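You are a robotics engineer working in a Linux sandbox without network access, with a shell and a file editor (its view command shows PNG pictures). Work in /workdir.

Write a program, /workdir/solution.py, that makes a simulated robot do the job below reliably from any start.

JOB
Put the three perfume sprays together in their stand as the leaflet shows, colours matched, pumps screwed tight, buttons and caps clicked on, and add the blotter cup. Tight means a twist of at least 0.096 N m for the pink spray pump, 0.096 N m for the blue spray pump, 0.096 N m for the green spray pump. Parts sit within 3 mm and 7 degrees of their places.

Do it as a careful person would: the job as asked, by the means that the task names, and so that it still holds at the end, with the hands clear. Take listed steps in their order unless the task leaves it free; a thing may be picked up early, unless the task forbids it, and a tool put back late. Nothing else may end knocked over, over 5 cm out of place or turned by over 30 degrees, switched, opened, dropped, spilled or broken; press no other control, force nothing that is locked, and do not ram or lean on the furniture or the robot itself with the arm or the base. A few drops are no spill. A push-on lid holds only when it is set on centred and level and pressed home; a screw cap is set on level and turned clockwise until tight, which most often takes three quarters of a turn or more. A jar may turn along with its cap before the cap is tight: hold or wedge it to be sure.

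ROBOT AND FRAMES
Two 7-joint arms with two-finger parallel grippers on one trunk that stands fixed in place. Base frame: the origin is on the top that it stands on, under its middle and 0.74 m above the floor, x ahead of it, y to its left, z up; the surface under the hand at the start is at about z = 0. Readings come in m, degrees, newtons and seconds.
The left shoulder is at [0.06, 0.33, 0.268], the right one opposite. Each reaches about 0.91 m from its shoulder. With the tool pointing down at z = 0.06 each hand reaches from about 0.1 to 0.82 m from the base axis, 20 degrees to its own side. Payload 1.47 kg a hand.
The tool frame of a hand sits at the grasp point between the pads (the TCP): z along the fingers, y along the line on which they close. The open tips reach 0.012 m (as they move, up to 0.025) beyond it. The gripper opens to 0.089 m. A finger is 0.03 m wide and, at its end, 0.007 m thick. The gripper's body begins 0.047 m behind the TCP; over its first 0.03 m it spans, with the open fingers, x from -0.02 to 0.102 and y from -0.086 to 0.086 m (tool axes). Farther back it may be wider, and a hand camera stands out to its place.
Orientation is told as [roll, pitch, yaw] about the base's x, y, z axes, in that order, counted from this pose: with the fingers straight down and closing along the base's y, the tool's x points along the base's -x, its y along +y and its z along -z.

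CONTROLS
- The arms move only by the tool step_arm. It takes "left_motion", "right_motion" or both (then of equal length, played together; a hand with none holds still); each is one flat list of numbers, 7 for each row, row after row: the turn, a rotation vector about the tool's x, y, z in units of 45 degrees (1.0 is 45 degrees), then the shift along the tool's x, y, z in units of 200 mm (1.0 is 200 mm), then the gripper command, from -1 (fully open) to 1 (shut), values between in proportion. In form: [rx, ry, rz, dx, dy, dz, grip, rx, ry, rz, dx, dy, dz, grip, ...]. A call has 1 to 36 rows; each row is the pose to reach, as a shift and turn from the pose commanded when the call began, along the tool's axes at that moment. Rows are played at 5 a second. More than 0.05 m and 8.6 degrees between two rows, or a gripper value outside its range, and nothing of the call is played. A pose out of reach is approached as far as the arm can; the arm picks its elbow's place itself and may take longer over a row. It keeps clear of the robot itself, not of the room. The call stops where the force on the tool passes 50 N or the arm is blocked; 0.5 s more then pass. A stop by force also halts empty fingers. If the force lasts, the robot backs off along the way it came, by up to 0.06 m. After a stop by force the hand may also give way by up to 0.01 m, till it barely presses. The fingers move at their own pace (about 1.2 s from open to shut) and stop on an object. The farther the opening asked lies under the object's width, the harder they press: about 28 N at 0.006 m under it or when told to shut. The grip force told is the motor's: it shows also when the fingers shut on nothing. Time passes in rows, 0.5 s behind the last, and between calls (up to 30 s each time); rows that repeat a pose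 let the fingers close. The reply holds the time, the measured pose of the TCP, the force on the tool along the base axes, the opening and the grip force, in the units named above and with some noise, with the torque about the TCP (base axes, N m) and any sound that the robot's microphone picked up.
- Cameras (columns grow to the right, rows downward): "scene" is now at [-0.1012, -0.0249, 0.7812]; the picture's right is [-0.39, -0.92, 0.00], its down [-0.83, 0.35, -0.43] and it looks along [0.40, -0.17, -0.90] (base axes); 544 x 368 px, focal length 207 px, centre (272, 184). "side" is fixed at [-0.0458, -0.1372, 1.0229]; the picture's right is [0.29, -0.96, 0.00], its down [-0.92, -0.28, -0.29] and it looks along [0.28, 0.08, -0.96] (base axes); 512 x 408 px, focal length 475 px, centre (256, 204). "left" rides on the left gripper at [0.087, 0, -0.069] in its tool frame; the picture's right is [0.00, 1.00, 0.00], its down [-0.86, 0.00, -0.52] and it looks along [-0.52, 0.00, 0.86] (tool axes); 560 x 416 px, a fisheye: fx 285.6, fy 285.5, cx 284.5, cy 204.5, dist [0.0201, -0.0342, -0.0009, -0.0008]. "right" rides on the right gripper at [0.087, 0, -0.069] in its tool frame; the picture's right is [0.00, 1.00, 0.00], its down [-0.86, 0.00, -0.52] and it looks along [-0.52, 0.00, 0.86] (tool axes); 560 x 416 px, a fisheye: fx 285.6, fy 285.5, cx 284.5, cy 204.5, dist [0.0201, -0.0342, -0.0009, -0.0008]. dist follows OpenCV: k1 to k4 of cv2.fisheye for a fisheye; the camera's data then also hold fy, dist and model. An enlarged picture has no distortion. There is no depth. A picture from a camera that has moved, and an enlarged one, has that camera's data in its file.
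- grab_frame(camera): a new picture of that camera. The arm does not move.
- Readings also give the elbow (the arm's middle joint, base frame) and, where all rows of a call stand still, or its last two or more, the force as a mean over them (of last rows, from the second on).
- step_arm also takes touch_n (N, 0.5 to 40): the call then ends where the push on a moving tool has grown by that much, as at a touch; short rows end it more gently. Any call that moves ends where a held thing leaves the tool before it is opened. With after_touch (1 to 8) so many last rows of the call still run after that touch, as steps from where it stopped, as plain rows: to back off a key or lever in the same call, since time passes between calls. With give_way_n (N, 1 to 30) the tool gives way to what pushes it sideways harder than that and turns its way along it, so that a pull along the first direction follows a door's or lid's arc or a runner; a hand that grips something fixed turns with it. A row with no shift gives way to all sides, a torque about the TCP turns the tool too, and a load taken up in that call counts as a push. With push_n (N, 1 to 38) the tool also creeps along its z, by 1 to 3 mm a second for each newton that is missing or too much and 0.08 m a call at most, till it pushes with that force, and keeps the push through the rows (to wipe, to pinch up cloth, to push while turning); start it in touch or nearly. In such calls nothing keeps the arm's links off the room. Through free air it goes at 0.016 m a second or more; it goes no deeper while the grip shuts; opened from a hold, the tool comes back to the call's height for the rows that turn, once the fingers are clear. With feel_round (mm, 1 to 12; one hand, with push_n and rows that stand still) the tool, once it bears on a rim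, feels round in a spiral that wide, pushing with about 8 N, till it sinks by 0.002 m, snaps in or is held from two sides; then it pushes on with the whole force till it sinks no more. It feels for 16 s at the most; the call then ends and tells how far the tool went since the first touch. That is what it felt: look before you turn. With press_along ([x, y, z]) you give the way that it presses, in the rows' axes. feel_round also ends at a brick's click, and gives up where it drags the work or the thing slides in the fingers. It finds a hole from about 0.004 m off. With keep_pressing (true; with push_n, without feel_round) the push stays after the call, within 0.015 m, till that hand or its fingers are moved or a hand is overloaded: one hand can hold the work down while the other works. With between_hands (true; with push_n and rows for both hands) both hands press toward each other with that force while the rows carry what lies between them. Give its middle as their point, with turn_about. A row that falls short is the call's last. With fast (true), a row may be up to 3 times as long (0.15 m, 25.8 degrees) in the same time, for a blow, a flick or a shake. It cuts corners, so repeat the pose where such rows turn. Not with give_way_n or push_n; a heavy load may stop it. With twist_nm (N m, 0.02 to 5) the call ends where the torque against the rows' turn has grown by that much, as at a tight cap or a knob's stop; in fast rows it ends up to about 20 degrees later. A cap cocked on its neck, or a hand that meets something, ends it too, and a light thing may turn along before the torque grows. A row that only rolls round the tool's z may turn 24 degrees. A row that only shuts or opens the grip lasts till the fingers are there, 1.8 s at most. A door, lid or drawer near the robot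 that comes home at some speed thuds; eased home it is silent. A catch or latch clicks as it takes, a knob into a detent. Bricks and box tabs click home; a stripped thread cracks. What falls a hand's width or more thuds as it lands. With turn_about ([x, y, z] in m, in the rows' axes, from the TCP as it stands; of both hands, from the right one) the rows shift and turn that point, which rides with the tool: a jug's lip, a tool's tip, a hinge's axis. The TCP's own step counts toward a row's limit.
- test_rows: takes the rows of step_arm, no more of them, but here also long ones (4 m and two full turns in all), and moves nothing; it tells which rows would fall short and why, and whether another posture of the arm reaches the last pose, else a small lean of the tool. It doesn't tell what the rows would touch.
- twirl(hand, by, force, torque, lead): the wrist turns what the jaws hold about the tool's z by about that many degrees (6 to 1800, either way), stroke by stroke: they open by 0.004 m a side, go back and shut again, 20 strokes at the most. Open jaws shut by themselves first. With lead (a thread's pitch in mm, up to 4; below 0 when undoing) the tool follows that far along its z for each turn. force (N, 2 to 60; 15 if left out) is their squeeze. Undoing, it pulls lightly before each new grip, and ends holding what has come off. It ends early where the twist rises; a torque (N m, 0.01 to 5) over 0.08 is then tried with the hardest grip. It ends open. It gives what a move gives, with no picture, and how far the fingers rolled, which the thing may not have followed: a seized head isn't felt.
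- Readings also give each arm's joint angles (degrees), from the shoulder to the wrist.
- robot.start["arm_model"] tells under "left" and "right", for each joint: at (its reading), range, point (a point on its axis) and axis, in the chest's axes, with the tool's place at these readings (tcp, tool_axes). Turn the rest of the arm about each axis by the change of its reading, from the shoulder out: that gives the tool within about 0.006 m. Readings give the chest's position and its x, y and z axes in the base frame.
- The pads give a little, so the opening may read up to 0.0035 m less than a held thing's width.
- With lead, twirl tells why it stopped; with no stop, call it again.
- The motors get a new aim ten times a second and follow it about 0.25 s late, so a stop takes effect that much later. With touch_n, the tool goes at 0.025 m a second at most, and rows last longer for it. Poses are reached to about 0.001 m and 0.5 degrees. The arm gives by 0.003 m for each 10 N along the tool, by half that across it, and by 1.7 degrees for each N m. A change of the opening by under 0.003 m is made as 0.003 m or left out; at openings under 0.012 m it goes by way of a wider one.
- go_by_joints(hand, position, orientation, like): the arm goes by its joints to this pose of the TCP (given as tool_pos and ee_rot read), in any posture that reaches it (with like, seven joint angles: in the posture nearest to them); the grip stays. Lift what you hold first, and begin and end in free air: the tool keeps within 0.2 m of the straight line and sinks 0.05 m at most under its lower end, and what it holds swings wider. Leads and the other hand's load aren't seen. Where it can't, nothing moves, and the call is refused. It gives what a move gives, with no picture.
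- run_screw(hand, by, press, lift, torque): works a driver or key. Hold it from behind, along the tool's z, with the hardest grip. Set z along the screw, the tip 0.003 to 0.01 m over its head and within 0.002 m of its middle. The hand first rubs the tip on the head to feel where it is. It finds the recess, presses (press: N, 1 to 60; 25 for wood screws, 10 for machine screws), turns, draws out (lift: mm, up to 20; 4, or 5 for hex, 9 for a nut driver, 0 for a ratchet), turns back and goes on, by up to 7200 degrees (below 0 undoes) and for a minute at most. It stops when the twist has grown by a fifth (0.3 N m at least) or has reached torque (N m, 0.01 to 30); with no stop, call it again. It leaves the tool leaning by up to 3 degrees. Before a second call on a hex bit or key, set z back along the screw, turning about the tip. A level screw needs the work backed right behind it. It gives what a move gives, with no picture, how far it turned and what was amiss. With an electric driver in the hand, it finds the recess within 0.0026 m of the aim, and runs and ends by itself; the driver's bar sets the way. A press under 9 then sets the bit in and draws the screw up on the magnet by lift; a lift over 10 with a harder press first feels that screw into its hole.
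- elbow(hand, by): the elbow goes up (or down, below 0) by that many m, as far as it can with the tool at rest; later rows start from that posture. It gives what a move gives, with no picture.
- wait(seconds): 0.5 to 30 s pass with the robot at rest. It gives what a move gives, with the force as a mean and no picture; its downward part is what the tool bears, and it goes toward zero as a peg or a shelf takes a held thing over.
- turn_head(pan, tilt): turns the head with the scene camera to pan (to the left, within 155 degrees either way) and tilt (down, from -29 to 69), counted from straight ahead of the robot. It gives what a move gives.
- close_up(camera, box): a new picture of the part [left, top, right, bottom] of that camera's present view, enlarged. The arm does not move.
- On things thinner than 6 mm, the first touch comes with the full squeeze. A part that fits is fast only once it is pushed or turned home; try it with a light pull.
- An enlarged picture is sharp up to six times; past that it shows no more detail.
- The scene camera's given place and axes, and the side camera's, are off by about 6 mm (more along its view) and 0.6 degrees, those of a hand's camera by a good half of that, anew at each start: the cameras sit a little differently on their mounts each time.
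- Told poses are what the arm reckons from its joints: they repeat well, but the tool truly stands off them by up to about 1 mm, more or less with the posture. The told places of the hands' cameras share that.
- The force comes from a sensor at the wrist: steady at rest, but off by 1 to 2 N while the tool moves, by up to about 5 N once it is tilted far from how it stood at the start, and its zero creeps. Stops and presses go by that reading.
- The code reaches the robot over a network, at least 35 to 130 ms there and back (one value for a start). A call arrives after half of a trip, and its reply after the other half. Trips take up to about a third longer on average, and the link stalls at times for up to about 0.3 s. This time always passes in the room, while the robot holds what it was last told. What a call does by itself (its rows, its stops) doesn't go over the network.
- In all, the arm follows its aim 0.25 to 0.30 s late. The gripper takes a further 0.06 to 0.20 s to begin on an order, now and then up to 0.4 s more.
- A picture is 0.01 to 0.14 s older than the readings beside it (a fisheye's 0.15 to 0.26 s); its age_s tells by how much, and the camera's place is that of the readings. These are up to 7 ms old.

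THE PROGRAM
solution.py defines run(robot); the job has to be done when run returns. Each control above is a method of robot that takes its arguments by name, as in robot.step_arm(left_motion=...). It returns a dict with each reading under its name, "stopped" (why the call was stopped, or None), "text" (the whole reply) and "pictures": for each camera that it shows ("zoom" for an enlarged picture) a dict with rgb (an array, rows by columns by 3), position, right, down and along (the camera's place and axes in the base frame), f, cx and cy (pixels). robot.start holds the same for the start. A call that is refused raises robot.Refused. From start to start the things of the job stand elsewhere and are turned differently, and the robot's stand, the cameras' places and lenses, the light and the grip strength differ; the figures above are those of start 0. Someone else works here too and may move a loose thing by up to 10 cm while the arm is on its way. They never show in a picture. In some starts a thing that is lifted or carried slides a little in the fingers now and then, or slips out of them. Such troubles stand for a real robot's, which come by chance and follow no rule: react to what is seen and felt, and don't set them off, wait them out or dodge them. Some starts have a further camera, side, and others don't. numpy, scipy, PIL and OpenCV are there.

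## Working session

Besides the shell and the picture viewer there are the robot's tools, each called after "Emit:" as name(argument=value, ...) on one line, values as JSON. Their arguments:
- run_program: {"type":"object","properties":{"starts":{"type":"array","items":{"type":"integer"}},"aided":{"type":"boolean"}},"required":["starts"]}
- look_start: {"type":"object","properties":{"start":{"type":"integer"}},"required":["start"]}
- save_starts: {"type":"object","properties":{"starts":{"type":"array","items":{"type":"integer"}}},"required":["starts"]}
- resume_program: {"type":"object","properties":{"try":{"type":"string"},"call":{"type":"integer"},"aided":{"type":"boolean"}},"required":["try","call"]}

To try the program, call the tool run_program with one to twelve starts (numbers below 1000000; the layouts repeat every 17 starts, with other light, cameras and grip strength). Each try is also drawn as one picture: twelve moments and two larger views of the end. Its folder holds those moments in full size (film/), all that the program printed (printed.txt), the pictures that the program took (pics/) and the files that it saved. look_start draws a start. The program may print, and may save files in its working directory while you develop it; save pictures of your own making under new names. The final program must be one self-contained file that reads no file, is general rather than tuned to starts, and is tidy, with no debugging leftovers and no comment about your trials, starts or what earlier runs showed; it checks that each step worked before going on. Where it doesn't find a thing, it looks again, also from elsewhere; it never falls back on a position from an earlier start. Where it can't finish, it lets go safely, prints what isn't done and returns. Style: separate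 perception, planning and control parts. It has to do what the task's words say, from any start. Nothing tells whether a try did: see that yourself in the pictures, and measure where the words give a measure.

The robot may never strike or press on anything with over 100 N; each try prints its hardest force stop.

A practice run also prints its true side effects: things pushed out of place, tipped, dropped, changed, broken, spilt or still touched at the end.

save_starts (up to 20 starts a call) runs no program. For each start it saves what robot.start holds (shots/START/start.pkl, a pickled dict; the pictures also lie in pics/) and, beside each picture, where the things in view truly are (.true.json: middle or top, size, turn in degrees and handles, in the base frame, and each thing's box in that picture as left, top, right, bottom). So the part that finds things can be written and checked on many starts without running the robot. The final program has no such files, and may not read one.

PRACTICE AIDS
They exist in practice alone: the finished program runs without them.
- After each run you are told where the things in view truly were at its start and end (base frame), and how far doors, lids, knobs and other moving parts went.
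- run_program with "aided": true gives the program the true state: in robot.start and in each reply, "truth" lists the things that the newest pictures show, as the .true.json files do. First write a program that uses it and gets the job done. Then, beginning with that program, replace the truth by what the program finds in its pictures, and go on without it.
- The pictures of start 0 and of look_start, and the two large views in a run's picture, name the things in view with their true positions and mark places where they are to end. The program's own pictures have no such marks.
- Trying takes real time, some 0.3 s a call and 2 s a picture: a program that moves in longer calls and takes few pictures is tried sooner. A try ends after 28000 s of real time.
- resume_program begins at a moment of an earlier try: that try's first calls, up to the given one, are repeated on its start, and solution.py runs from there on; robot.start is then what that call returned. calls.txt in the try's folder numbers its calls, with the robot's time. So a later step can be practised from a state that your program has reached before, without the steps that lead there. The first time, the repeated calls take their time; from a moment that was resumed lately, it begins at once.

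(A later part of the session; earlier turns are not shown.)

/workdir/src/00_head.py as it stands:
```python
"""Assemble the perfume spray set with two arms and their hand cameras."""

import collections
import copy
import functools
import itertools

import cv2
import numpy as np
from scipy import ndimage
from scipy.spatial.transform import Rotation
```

```bash
cd /workdir && ls -la src dev runs && cat runs/006_start0/printed.txt
```

```text
dev:
total 9860
drwxr-xr-x 2 agent agent    4096 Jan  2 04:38 .
drwxr-xr-x 8 agent agent    4096 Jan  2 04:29 ..
-rw-r--r-- 1 agent agent 1700473 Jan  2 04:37 a.png
-rw-r--r-- 1 agent agent 1193054 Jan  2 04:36 b.png
-rw-r--r-- 1 agent agent    2037 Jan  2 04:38 ctl0.py
-rw-r--r-- 1 agent agent    1440 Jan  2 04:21 e1.py
-rw-r--r-- 1 agent agent    1954 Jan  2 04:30 e2.py
-rw-r--r-- 1 agent agent    4106 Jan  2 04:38 e3.py
-rw-r--r-- 1 agent agent    3029 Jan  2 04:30 explib.py
-rw-r--r-- 1 agent agent    1631 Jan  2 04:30 explib2.py
-rw-r--r-- 1 agent agent    2213 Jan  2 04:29 kin0.py
-rw-r--r-- 1 agent agent     812 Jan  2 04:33 logs.py
-rw-r--r-- 1 agent agent 3599960 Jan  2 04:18 m0.png
-rw-r--r-- 1 agent agent 3517885 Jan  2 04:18 m1.png
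-rw-r--r-- 1 agent agent    4201 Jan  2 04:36 m1.py
-rw-r--r-- 1 agent agent    3086 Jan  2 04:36 m2.py
-rw-r--r-- 1 agent agent    2544 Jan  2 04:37 m3.py
-rw-r--r-- 1 agent agent    2107 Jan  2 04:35 meas.py
-rwxr-xr-x 1 agent agent     205 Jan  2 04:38 mk.sh
-rw-r--r-- 1 agent agent     788 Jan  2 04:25 mont.py
-rw-r--r-- 1 agent agent     493 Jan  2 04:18 truth.py

runs:
total 28
drwxr-xr-x 7 agent agent 4096 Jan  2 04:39 .
drwxr-xr-x 8 agent agent 4096 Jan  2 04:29 ..
drwxr-xr-x 3 agent agent 4096 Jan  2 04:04 002_start1
drwxr-xr-x 4 agent agent 4096 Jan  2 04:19 003_start0
drwxr-xr-x 4 agent agent 4096 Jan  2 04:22 004_start0
drwxr-xr-x 4 agent agent 4096 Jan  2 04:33 005_start0
drwxr-xr-x 4 agent agent 4096 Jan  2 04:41 006_start0

src:
total 44
drwxr-xr-x 2 agent agent 4096 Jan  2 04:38 .
drwxr-xr-x 8 agent agent 4096 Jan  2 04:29 ..
-rw-r--r-- 1 agent agent  245 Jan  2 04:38 00_head.py
-rw-r--r-- 1 agent agent 2419 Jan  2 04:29 10_geometry.py
-rw-r--r-- 1 agent agent 2642 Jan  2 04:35 20_solids.py
-rw-r--r-- 1 agent agent 4268 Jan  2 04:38 25_models.py
-rw-r--r-- 1 agent agent 6431 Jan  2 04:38 30_view.py
-rw-r--r-- 1 agent agent 7095 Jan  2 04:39 35_fit.py
mount left [-1.5043 -1.2081  0.1059] 0.7458333333333333
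[[-0.005000478618759597, -0.8547530830744555, -0.519010753441868, 0.08671565340665893], [0.9999788029290514, -0.006438520135535744, 0.0009690980575856948, -0.0009281394851010612], [-0.004170000739117885, -0.5189949059799881, 0.8547671604949845, -0.07012410327704142], [0.0, 0.0, 0.0, 1.0]]
mount right [-0.611  -2.7989  4.0418] 0.6833333333333333
[[-0.001983993010803985, -0.8532700926870175, -0.5214654472710748, 0.08611895948796819], [0.9999924167500567, 5.464069227134379e-05, -0.0038940283481378574, -0.0017988877469884595], [0.0033511511625759403, -0.5214692185932778, 0.8532635137198836, -0.06538824059711645], [0.0, 0.0, 0.0, 1.0]]
19 t 26.7 l [0.3298, 0.1195, 0.0255] [0.3, 0.0, -180.0] F [0.4, -0.1, 0.3] M [0.01, 0.02, 0.0] w 0.0201 0.1 J [35, 2, 3, 156, 0, 22, 38] stopped in row 12 (left hand): the force on the tool changed by as much as was asked; the commanded pose now lies on the row's line, as far along as the tool got ["left joints allow a turn about the tool's z of: [210.0, -130.0]", "stopped in row 12 (left hand): the force on the tool changed by as much as was asked; the commanded pose now lies on the row's line, as far along as the tool got"]
20 t 28.2 l [0.3297, 0.1196, 0.0255] [0.3, 0.0, -180.0] F [0.2, -0.2, 0.5] M [0.02, 0.01, 0.0] w 0.0201 0.1 J [35, 2, 3, 156, 0, 22, 37]  
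21 t 29.4 l [0.33, 0.1198, 0.1] [0.4, 0.0, -180.0] F [-0.1, -0.1, 0.0] M [0.01, -0.02, -0.01] w 0.0399 0.0 J [35, -12, 3, 153, 2, 38, 37]  ["left joints allow a turn about the tool's z of: [220.0, -140.0]"]
blue bottle [188.4321  94.0029  -0.1604] 39.52396289672861 [0. 0. 1.] (np.float64(0.8785714285714286), 140)
28 t 36.9 l [0.1883, 0.0941, 0.0979] [-0.1, 0.0, -140.5] F [0.2, -0.2, 0.6] M [0.02, 0.03, 0.0] w 0.0399 0.0 J [67, -28, -7, 167, -5, 41, 104]  ["left joints allow a turn about the tool's z of: [320.0, -120.0]"]
29 t 38.9 l [0.1887, 0.0932, 0.0575] [-0.1, 0.0, -140.5] F [-0.2, -0.3, 0.2] M [0.04, -0.03, 0.01] w 0.0399 0.0 J [67, -19, -7, 169, -4, 30, 104]  ["left joints allow a turn about the tool's z of: [320.0, -110.0]"]
30 t 41.0 l [0.1887, 0.0932, 0.0575] [0.0, 0.0, -140.5] F [-0.1, -0.3, 0.1] M [0.02, -0.03, 0.01] w 0.024 27.8 J [67, -19, -7, 169, -4, 30, 104]  ["left joints allow a turn about the tool's z of: [320.0, -110.0]"]
31 t 42.4 l [0.1884, 0.0947, 0.1181] [-0.1, 0.0, -140.5] F [-0.1, -0.3, -0.6] M [0.04, -0.01, 0.01] w 0.024 27.5 J [68, -32, -7, 165, -5, 47, 105]  ["left joints allow a turn about the tool's z of: [330.0, -120.0]"]
in hand blue bottle [-0.1239  0.5941  0.6401] [-0.1368  0.7998  0.5841] (np.float64(0.98), 50)
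stand [263.906  -34.266    0.0681] -90.74008482101935 [ 0. -0.  1.] (np.float64(0.9556650246305419), 203)
in hand blue bottle [-0.131  -0.0074 -0.3144] [ 0.3473 -1.4172 -0.2839] (np.float64(0.9743589743589743), 39)
40 t 51.4 l [0.2647, -0.0022, 0.0903] [0.4, 0.8, 89.2] F [0.1, -0.2, -0.3] M [0.02, 0.01, 0.01] w 0.024 27.5 J [55, -2, 3, 144, 2, 37, -34]  ["left joints allow a turn about the tool's z of: [140.0, -200.0]"]
41 t 52.5 l [0.2643, -0.0031, 0.0899] [-0.2, 0.5, 89.7] F [-0.6, -0.2, -0.4] M [0.01, -0.09, 0.0] w 0.024 27.9 J [55, -2, 4, 144, 0, 37, -32]  ["left joints allow a turn about the tool's z of: [140.0, -200.0]"]
goal [ 0.2643 -0.0026  0.0861]
42 t 54.0 l [0.2638, -0.0027, 0.0861] [-0.2, 0.5, 89.7] F [0.2, -0.2, 0.4] M [0.06, -0.01, 0.0] w 0.024 27.8 J [55, -1, 4, 145, 0, 36, -32] stopped in row 4 (left hand): the force on the tool changed by as much as was asked; the commanded pose now lies on the row's line, as far along as the tool got ["left joints allow a turn about the tool's z of: [140.0, -200.0]", "stopped in row 4 (left hand): the force on the tool changed by as much as was asked; the commanded pose now lies on the row's line, as far along as the tool got"]
43 t 55.5 l [0.2638, -0.0028, 0.0861] [-0.2, 0.5, 89.7] F [-0.1, 0.2, 0.2] M [0.0, -0.01, 0.0] w 0.024 28.2 J [55, -1, 4, 145, 0, 36, -32]  
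bottle z [ 0.2641 -0.0034  0.0281]
44 t 56.9 l [0.2638, -0.0028, 0.086] [-0.2, 0.5, 89.7] F [-0.1, -0.1, 0.0] M [0.0, -0.02, 0.0] w 0.0405 0.1 J [55, -1, 4, 145, 0, 36, -32]  ["left joints allow a turn about the tool's z of: [140.0, -200.0]"]
45 t 58.1 l [0.264, -0.0027, 0.1462] [-0.2, 0.5, 89.7] F [-0.1, -0.2, -0.2] M [0.02, -0.02, 0.0] w 0.0405 0.1 J [54, -9, 4, 141, 1, 47, -33]  ["left joints allow a turn about the tool's z of: [140.0, -210.0]"]
blue bottle [263.2604  -7.9438  19.0586] -87.77431712377059 [-0.0053 -0.0023  1.    ] (np.float64(0.4690265486725664), 113)
in stand [-26.3116  -0.9855  18.9905]
blue pump [163.0866  21.3748  11.2323] -77.40245246322417 [-0.6324  0.7745 -0.0143] (np.float64(0.9745762711864406), 354)
58 t 70.4 l [0.1596, 0.0257, 0.0279] [0.4, -0.2, 129.7] F [0.0, -0.3, 0.3] M [0.05, 0.0, 0.0] w 0.0405 0.1 J [70, -2, 2, 160, 1, 22, 20]  ["left joints allow a turn about the tool's z of: [190.0, -150.0]"]
59 t 72.6 l [0.1596, 0.0258, 0.0278] [0.4, -0.2, 129.7] F [0.0, -0.1, 0.5] M [0.01, -0.01, 0.0] w 0.0237 27.6 J [70, -2, 2, 160, 1, 22, 20]  ["left joints allow a turn about the tool's z of: [190.0, -150.0]"]
60 t 74.2 l [0.1594, 0.0251, 0.1287] [-0.3, 0.2, 129.2] F [0.0, -0.1, 0.0] M [0.02, 0.0, 0.0] w 0.0237 27.5 J [72, -21, 0, 155, 0, 45, 21]  ["left joints allow a turn about the tool's z of: [240.0, -200.0]"]
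in hand blue pump [ 0.6974  0.0751 -0.9651] [ 0.011   0.3929 -0.1439] (np.float64(0.8934426229508197), 122)
65 t 80.9 l [0.3699, 0.1158, 0.0288] [-0.1, -1.7, 90.4] F [0.0, -0.1, 0.3] M [0.01, 0.01, 0.0] w 0.0237 27.7 J [34, 7, 1, 148, -4, 26, -51]  ["left joints allow a turn about the tool's z of: [130.0, -230.0]"]
66 t 82.3 l [0.3699, 0.1158, 0.0288] [-0.1, -1.7, 90.4] F [-0.1, 0.1, 0.3] M [-0.01, -0.01, 0.0] w 0.0396 0.1 J [34, 7, 1, 148, -4, 26, -51]  ["left joints allow a turn about the tool's z of: [130.0, -230.0]"]
67 t 83.5 l [0.3703, 0.1157, 0.0884] [-0.1, -1.7, 90.4] F [-0.3, 0.0, -0.3] M [0.0, -0.04, 0.0] w 0.0396 0.2 J [34, -3, 2, 146, -2, 38, -53]  ["left joints allow a turn about the tool's z of: [120.0, -230.0]"]
blue pump [366.4886 108.8285  11.6378] 78.93077067035898 [-0.0038  0.9968  0.0797] (np.float64(0.9818181818181818), 385)
74 t 91.2 l [0.3665, 0.1251, 0.05] [0.0, 49.6, 90.0] F [0.2, 0.3, 2.8] M [0.26, 0.03, -0.01] w 0.0393 0.1 J [10, 6, 3, 153, 84, 48, -152]  ["left joints allow a turn about the tool's z of: [20.0, -320.0]"]
75 t 93.2 l [0.3676, 0.1243, 0.0317] [-0.5, 48.2, 90.2] F [-2.1, -0.2, 11.0] M [0.87, -0.15, 0.16] w 0.0396 0.0 J [10, 10, 4, 152, 88, 46, -156]  ["left joints allow a turn about the tool's z of: [10.0, -330.0]"]
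76 t 95.2 l [0.3674, 0.1242, 0.0322] [-0.9, 48.9, 89.8] F [-2.0, 0.0, 11.0] M [0.9, -0.15, 0.19] w 0.0237 27.3 J [10, 10, 3, 152, 88, 46, -156]  ["left joints allow a turn about the tool's z of: [10.0, -330.0]"]
77 t 96.8 l [0.3671, 0.1286, 0.146] [0.7, 51.8, 90.6] F [0.1, 0.1, -0.1] M [-0.02, 0.01, -0.01] w 0.0237 27.7 J [8, -13, 1, 155, 70, 56, -133]  ["left joints allow a turn about the tool's z of: [40.0, -310.0]"]
in hand blue pump [-0.4551 -1.3631 -0.8637] [ 0.4535  1.6834 -0.5657] (np.float64(0.994413407821229), 179)
in hand blue pump [ 0.3594 -0.6814 -0.2132] [-1.7938 -0.2681  0.5873] (np.float64(0.5706214689265536), 177)
bottle again [ 0.8598 -0.3868 -0.3349] (np.float64(0.04054054054054054), 74)
goal [ 0.2815 -0.0094  0.0957]
84 t 104.3 l [0.282, -0.0104, 0.1357] [-2.1, -38.6, -179.2] F [0.1, 0.1, 0.0] M [-0.02, 0.02, 0.0] w 0.0237 27.0 J [40, 17, 4, 113, 24, 81, 33]  ["left joints allow a turn about the tool's z of: [210.0, -140.0]"]
85 t 106.8 l [0.2818, -0.0094, 0.1086] [-2.2, -38.6, -179.2] F [0.1, 0.4, 1.6] M [0.08, -0.05, -0.05] w 0.0237 27.4 J [40, 20, 4, 114, 24, 78, 32] stopped in row 10 (left hand): the force on the tool changed by as much as was asked; the commanded pose now lies on the row's line, as far along as the tool got ["left joints allow a turn about the tool's z of: [270.0, -150.0]", "stopped in row 10 (left hand): the force on the tool changed by as much as was asked; the commanded pose now lies on the row's line, as far along as the tool got"]
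87 t 108.2 l [0.2819, -0.0093, 0.1085] [-2.1, -38.6, -179.2] F [0.2, 0.5, 1.1] M [0.03, 0.0, -0.01] w 0.0237 27.0 J [40, 20, 4, 115, 24, 78, 32] stopped in row 3 (left hand): the force on the tool changed by as much as was asked; the commanded pose now lies on the row's line, as far along as the tool got ["left joints allow a turn about the tool's z of: [270.0, -150.0]", "stopped in row 3 (left hand): the force on the tool changed by as much as was asked; the commanded pose now lies on the row's line, as far along as the tool got"]
88 t 109.7 l [0.282, -0.0093, 0.1086] [-2.1, -38.6, -179.2] F [0.2, 0.4, 0.9] M [0.02, 0.0, -0.01] w 0.0237 27.0 J [40, 20, 4, 115, 24, 78, 32]  
pump [-0.067   0.5735 73.9176]
90 t 111.2 l [0.282, -0.0095, 0.1086] [-1.9, -38.7, -179.4] F [-0.1, -0.4, 0.3] M [0.05, -0.04, -0.04] w 0.0399 0.1 J [40, 20, 4, 115, 24, 78, 32]  ["left joints allow a turn about the tool's z of: [270.0, -150.0]"]
92 t 112.5 l [0.3127, -0.0109, 0.1679] [-1.8, -38.6, -179.4] F [-0.1, -0.2, 0.2] M [0.03, -0.02, -0.03] w 0.0399 0.1 J [38, 19, 3, 105, 22, 88, 34]  ["left joints allow a turn about the tool's z of: [280.0, -140.0]"]
blue pump [260.3181  -6.4346  91.903 ] -179.51753367677037 [ 0.1733 -0.1405  0.9748] (np.float64(0.07636363636363637), 275)
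pump [-1.7753 -2.492  72.8552]
98 t 118.8 l [0.2651, -0.0102, 0.118] [-0.1, 0.1, -179.9] F [0.3, 0.0, 0.2] M [0.0, 0.04, 0.0] w 0.0399 0.0 J [59, -4, 0, 141, 0, 43, 59]  ["left joints allow a turn about the tool's z of: [230.0, -110.0]"]
99 t 121.5 l [0.2651, -0.0102, 0.1181] [-0.1, 0.1, -179.9] F [0.3, 0.0, 0.2] M [0.0, 0.03, -0.01] w 0.0 22.5 J [59, -4, 0, 141, 0, 43, 59] the jaws are shut, and hold nothing ['fingers rolled: 0.0', 'strokes: 0', 'stopped: the jaws are shut, and hold nothing']
100 t 122.7 l [0.2651, -0.01, 0.1586] [-0.1, 0.1, -179.9] F [0.1, 0.0, -0.1] M [0.0, 0.01, -0.01] w 0.0399 0.1 J [59, -8, 0, 138, 0, 50, 59]  ["left joints allow a turn about the tool's z of: [240.0, -120.0]"]
blue pump [258.9431  -5.0968  90.9866] -176.4320745380863 [ 0.207  -0.3562  0.9112] (np.float64(0.12237762237762238), 286)
pump [-3.1636 -3.8189 71.943 ]
```

```bash
cd /workdir && cat dev/e3.py && cat dev/mk.sh && cat runs/006_start0/calls.txt | head -150
```

```text
def run(robot):
    x=X3(robot); h='left'
    try:
        x.up('left',0.33); x.up('right',0.33)
        x.jump('left',frame(tool_axes(180),[0.40,0.2,0.3])); x.jump('right',frame(tool_axes(140),[0.33,-0.4,0.3]))
        x.calib('left'); x.calib('right')
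        x.over(h,frame(tool_axes(180),[0.33,0.12,0.035]))
        x.move(h,[0.33,0.12,0.015],touch_n=2,step=0.001,hold=0)
        x.show(h,x.call('wait',seconds=1))
        x.move(h,[0.33,0.12,0.1],w=0.04)
        b=Thing('bottle','blue',frame(turn(Z,40),[.189,.094,0]))
        T=frame(tool_axes(220),[.189,.094,0.06])
        x.measure(h,b,shifted(T,[0,0,0.045]))
        T=frame(tool_axes(heading(b.pose[:3,0])+180),b.pose[:3,3]+[0,0,0.058])
        x.go(h,shifted(T,[0,0,.04]),hold=2); x.go(h,T,hold=2,step=0.01); G=inverse(x.tool(h))@b.pose
        x.grip(h,0.016); x.go(h,shifted(T,[0,0,0.06]),hold=2); G=x.inhand(h,b,G)
        st=Thing('stand',None,frame(turn(Z,-91),[.264,-.039,0]))
        seat=lambda: st.pose@frame(None,[-0.031,0,0.028])
        x.measure(h,st,shifted(seat()@inverse(G),[0,0,0.02]),reach=0.004,spin=(0,0,5),rad=0.12)
        G=x.inhand(h,b,G); P=seat()@inverse(G)
        x.go(h,shifted(P,[0,0,0.004]),hold=2); x.go(h,shifted(P,[0,0,0.004]),hold=2); print('goal',P[:3,3])
        x.go(h,shifted(P,[0,0,-0.027]),step=0.002,hold=0,touch_n=4); x.show(h,x.call('wait',seconds=1))
        b.pose=x.tool(h)@G; print('bottle z',b.pose[:3,3])
        x.grip(h,0.04); x.move(h,x.pose(h)[0]+[0,0,0.06])
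        x.measure(h,b,x.tool(h),[st],reach=0.003); print('in stand',transform(inverse(st.pose),b.pose[:3,3])*1000)
        p=Thing('pump','blue',frame(turn(Z,129.4)@turn(Y,90),[.1633,.0208,.0122]))
        T=frame(tool_axes(129.4),transform(p.pose,[0,0,0.006])+[0,0,0.016])
        x.measure(h,p,shifted(T,[0,0,.05]),reach=0.003,spin=(3,3,10))
        x.go(h,T,hold=2,step=0.01); G=inverse(x.tool(h))@p.pose; x.grip(h,0.016); x.go(h,shifted(T,[0,0,0.1]),hold=2); G=x.inhand(h,p,G)
        p.pose=frame(turn(Z,90)@turn(Y,90),[.37,.11,.0124]); P=p.pose@inverse(G)
        x.over(h,shifted(P,[0,0,.01])); x.go(h,P,step=0.003); x.grip(h,0.04); x.move(h,x.pose(h)[0]+[0,0,0.06])
        def tg():
            R=tool_axes(heading(p.axis),50); return frame(R,transform(p.pose,[0,0,0.0062])-R@[-0.007,0,0.0185])
        x.measure(h,p,shifted(tg(),[0,0,.04]),reach=0.004,spin=(3,3,10))
        T=tg(); x.go(h,shifted(T,[0,0,.02]),hold=2); x.go(h,T,hold=2,step=0.005); G=inverse(x.tool(h))@p.pose; x.grip(h,0.016); x.go(h,shifted(T,[0,0,0.12]),hold=2); G=x.inhand(h,p,G)
        Rp=tool_axes(180,-40)@G[:3,:3]; Rp=axes_along(Z,Rp[:,0]); P=frame(Rp,transform(b.pose,[0,0,0.061]))@inverse(G)
        x.over(h,shifted(P,[0,0,0.045])); G=x.inhand(h,p,G)
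        v=x.shot(h,b.centre+[0,0,.03],0.05); f=fit_thing(b,[v],[st],(.002,.002,.001),(0,0,2),0.002); print('bottle again',(f.pose[:3,3]-b.pose[:3,3])*1000,f[1:])
        P=frame(axes_along(Z,Rp[:,0]),transform(b.pose,[0,0,0.061]))@inverse(G); print('goal',P[:3,3])
        x.go(h,shifted(P,[0,0,0.04]),hold=2); x.go(h,shifted(P,[0,0,0.004]),step=0.004,hold=2,touch_n=4); x.shot(h,transform(b.pose,[0,0,0.061]),0.035)
        x.go(h,shifted(P,[0,0,-0.012]),step=0.001,hold=0,touch_n=3); x.show(h,x.call('wait',seconds=1))
        p.pose=x.tool(h)@G; print('pump',transform(inverse(b.pose),p.pose[:3,3])*1000); x.shot(h,transform(b.pose,[0,0,0.061]),0.035)
        x.grip(h,0.04); x.shot(h,transform(b.pose,[0,0,0.061]),0.035)
        T=x.tool(h); x.go(h,shifted(T,-0.05*T[:3,2]+0.02*Z))
        T=frame(tool_axes(180),transform(p.pose,[0,0,0.002+0.025]))
        x.measure(h,p,shifted(T,[0,0,.04]),[st,b],reach=0.003,spin=(5,5,0)); print('pump',transform(inverse(b.pose),p.pose[:3,3])*1000)
        T=frame(tool_axes(180),transform(p.pose,[0,0,0.002+0.025])); x.go(h,T,hold=2,step=0.01)
        r=x.call('twirl',hand=h,by=900,force=20,torque=0.13,lead=2); x.show(h,r)
        x.g[h]=gcmd(0.04); x.go(h,shifted(T,[0,0,0.04]))
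        x.measure(h,p,shifted(T,[0,0,.04]),[st,b],reach=0.005,spin=(5,5,0)); print('pump',transform(inverse(b.pose),p.pose[:3,3])*1000)
    finally:
        x.save()
#!/bin/bash
cd /workdir
( cat src/00_head.py; sed 's/^class X:/class X0:/' dev/explib.py; cat src/10_geometry.py src/2*.py src/30*.py src/35*.py dev/kin0.py dev/explib2.py dev/ctl0.py "$@" ) > solution.py
1 1.0 s step_arm
2 2.0 s step_arm
3 6.2 s go_by_joints
4 10.4 s go_by_joints
5 11.6 s step_arm
6 11.7 s close_up
7 13.5 s step_arm
8 13.6 s close_up
9 15.4 s step_arm
10 15.5 s close_up
11 16.7 s step_arm
12 16.8 s close_up
13 18.6 s step_arm
14 18.8 s close_up
15 20.6 s step_arm
16 20.7 s close_up
17 22.0 s go_by_joints
18 23.8 s step_arm
19 26.7 s step_arm
20 28.2 s wait
21 29.4 s step_arm
22 30.4 s step_arm
23 32.7 s go_by_joints
24 34.1 s step_arm
25 34.1 s close_up
26 35.6 s step_arm
27 35.6 s close_up
28 36.9 s step_arm
29 38.9 s step_arm
30 41.0 s step_arm
31 42.4 s step_arm
32 42.5 s close_up
33 43.5 s step_arm
34 47.1 s go_by_joints
35 48.5 s step_arm
36 48.5 s close_up
37 50.0 s step_arm
38 50.0 s close_up
39 50.1 s close_up
40 51.4 s step_arm
41 52.5 s step_arm
42 54.0 s step_arm
43 55.5 s wait
44 56.9 s step_arm
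45 58.1 s step_arm
46 58.9 s step_arm
47 59.9 s go_by_joints
48 61.1 s step_arm
49 61.2 s close_up
50 62.6 s step_arm
51 62.6 s close_up
52 63.5 s step_arm
53 65.4 s go_by_joints
54 66.8 s step_arm
55 66.9 s close_up
56 68.3 s step_arm
57 68.3 s close_up
58 70.4 s step_arm
59 72.6 s step_arm
60 74.2 s step_arm
61 74.2 s close_up
62 75.3 s step_arm
63 77.5 s go_by_joints
64 79.3 s step_arm
65 80.9 s step_arm
66 82.3 s step_arm
67 83.5 s step_arm
68 84.7 s step_arm
69 87.0 s go_by_joints
70 88.6 s step_arm
71 88.7 s close_up
72 89.9 s step_arm
73 89.9 s close_up
74 91.2 s step_arm
75 93.2 s step_arm
76 95.2 s step_arm
77 96.8 s step_arm
78 96.8 s close_up
79 97.7 s step_arm
80 101.8 s go_by_joints
81 103.0 s step_arm
82 103.0 s close_up
83 103.1 s close_up
84 104.3 s step_arm
85 106.8 s step_arm
86 106.9 s close_up
87 108.2 s step_arm
88 109.7 s wait
89 109.8 s close_up
90 111.2 s step_arm
91 111.2 s close_up
92 112.5 s step_arm
93 114.0 s go_by_joints
94 115.2 s step_arm
95 115.2 s close_up
96 116.6 s step_arm
97 116.7 s close_up
98 118.8 s step_arm
99 121.5 s twirl
100 122.7 s step_arm
101 123.5 s step_arm
102 124.4 s go_by_joints
103 125.6 s step_arm
104 125.7 s close_up
105 127.1 s step_arm
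106 127.2 s close_up
```

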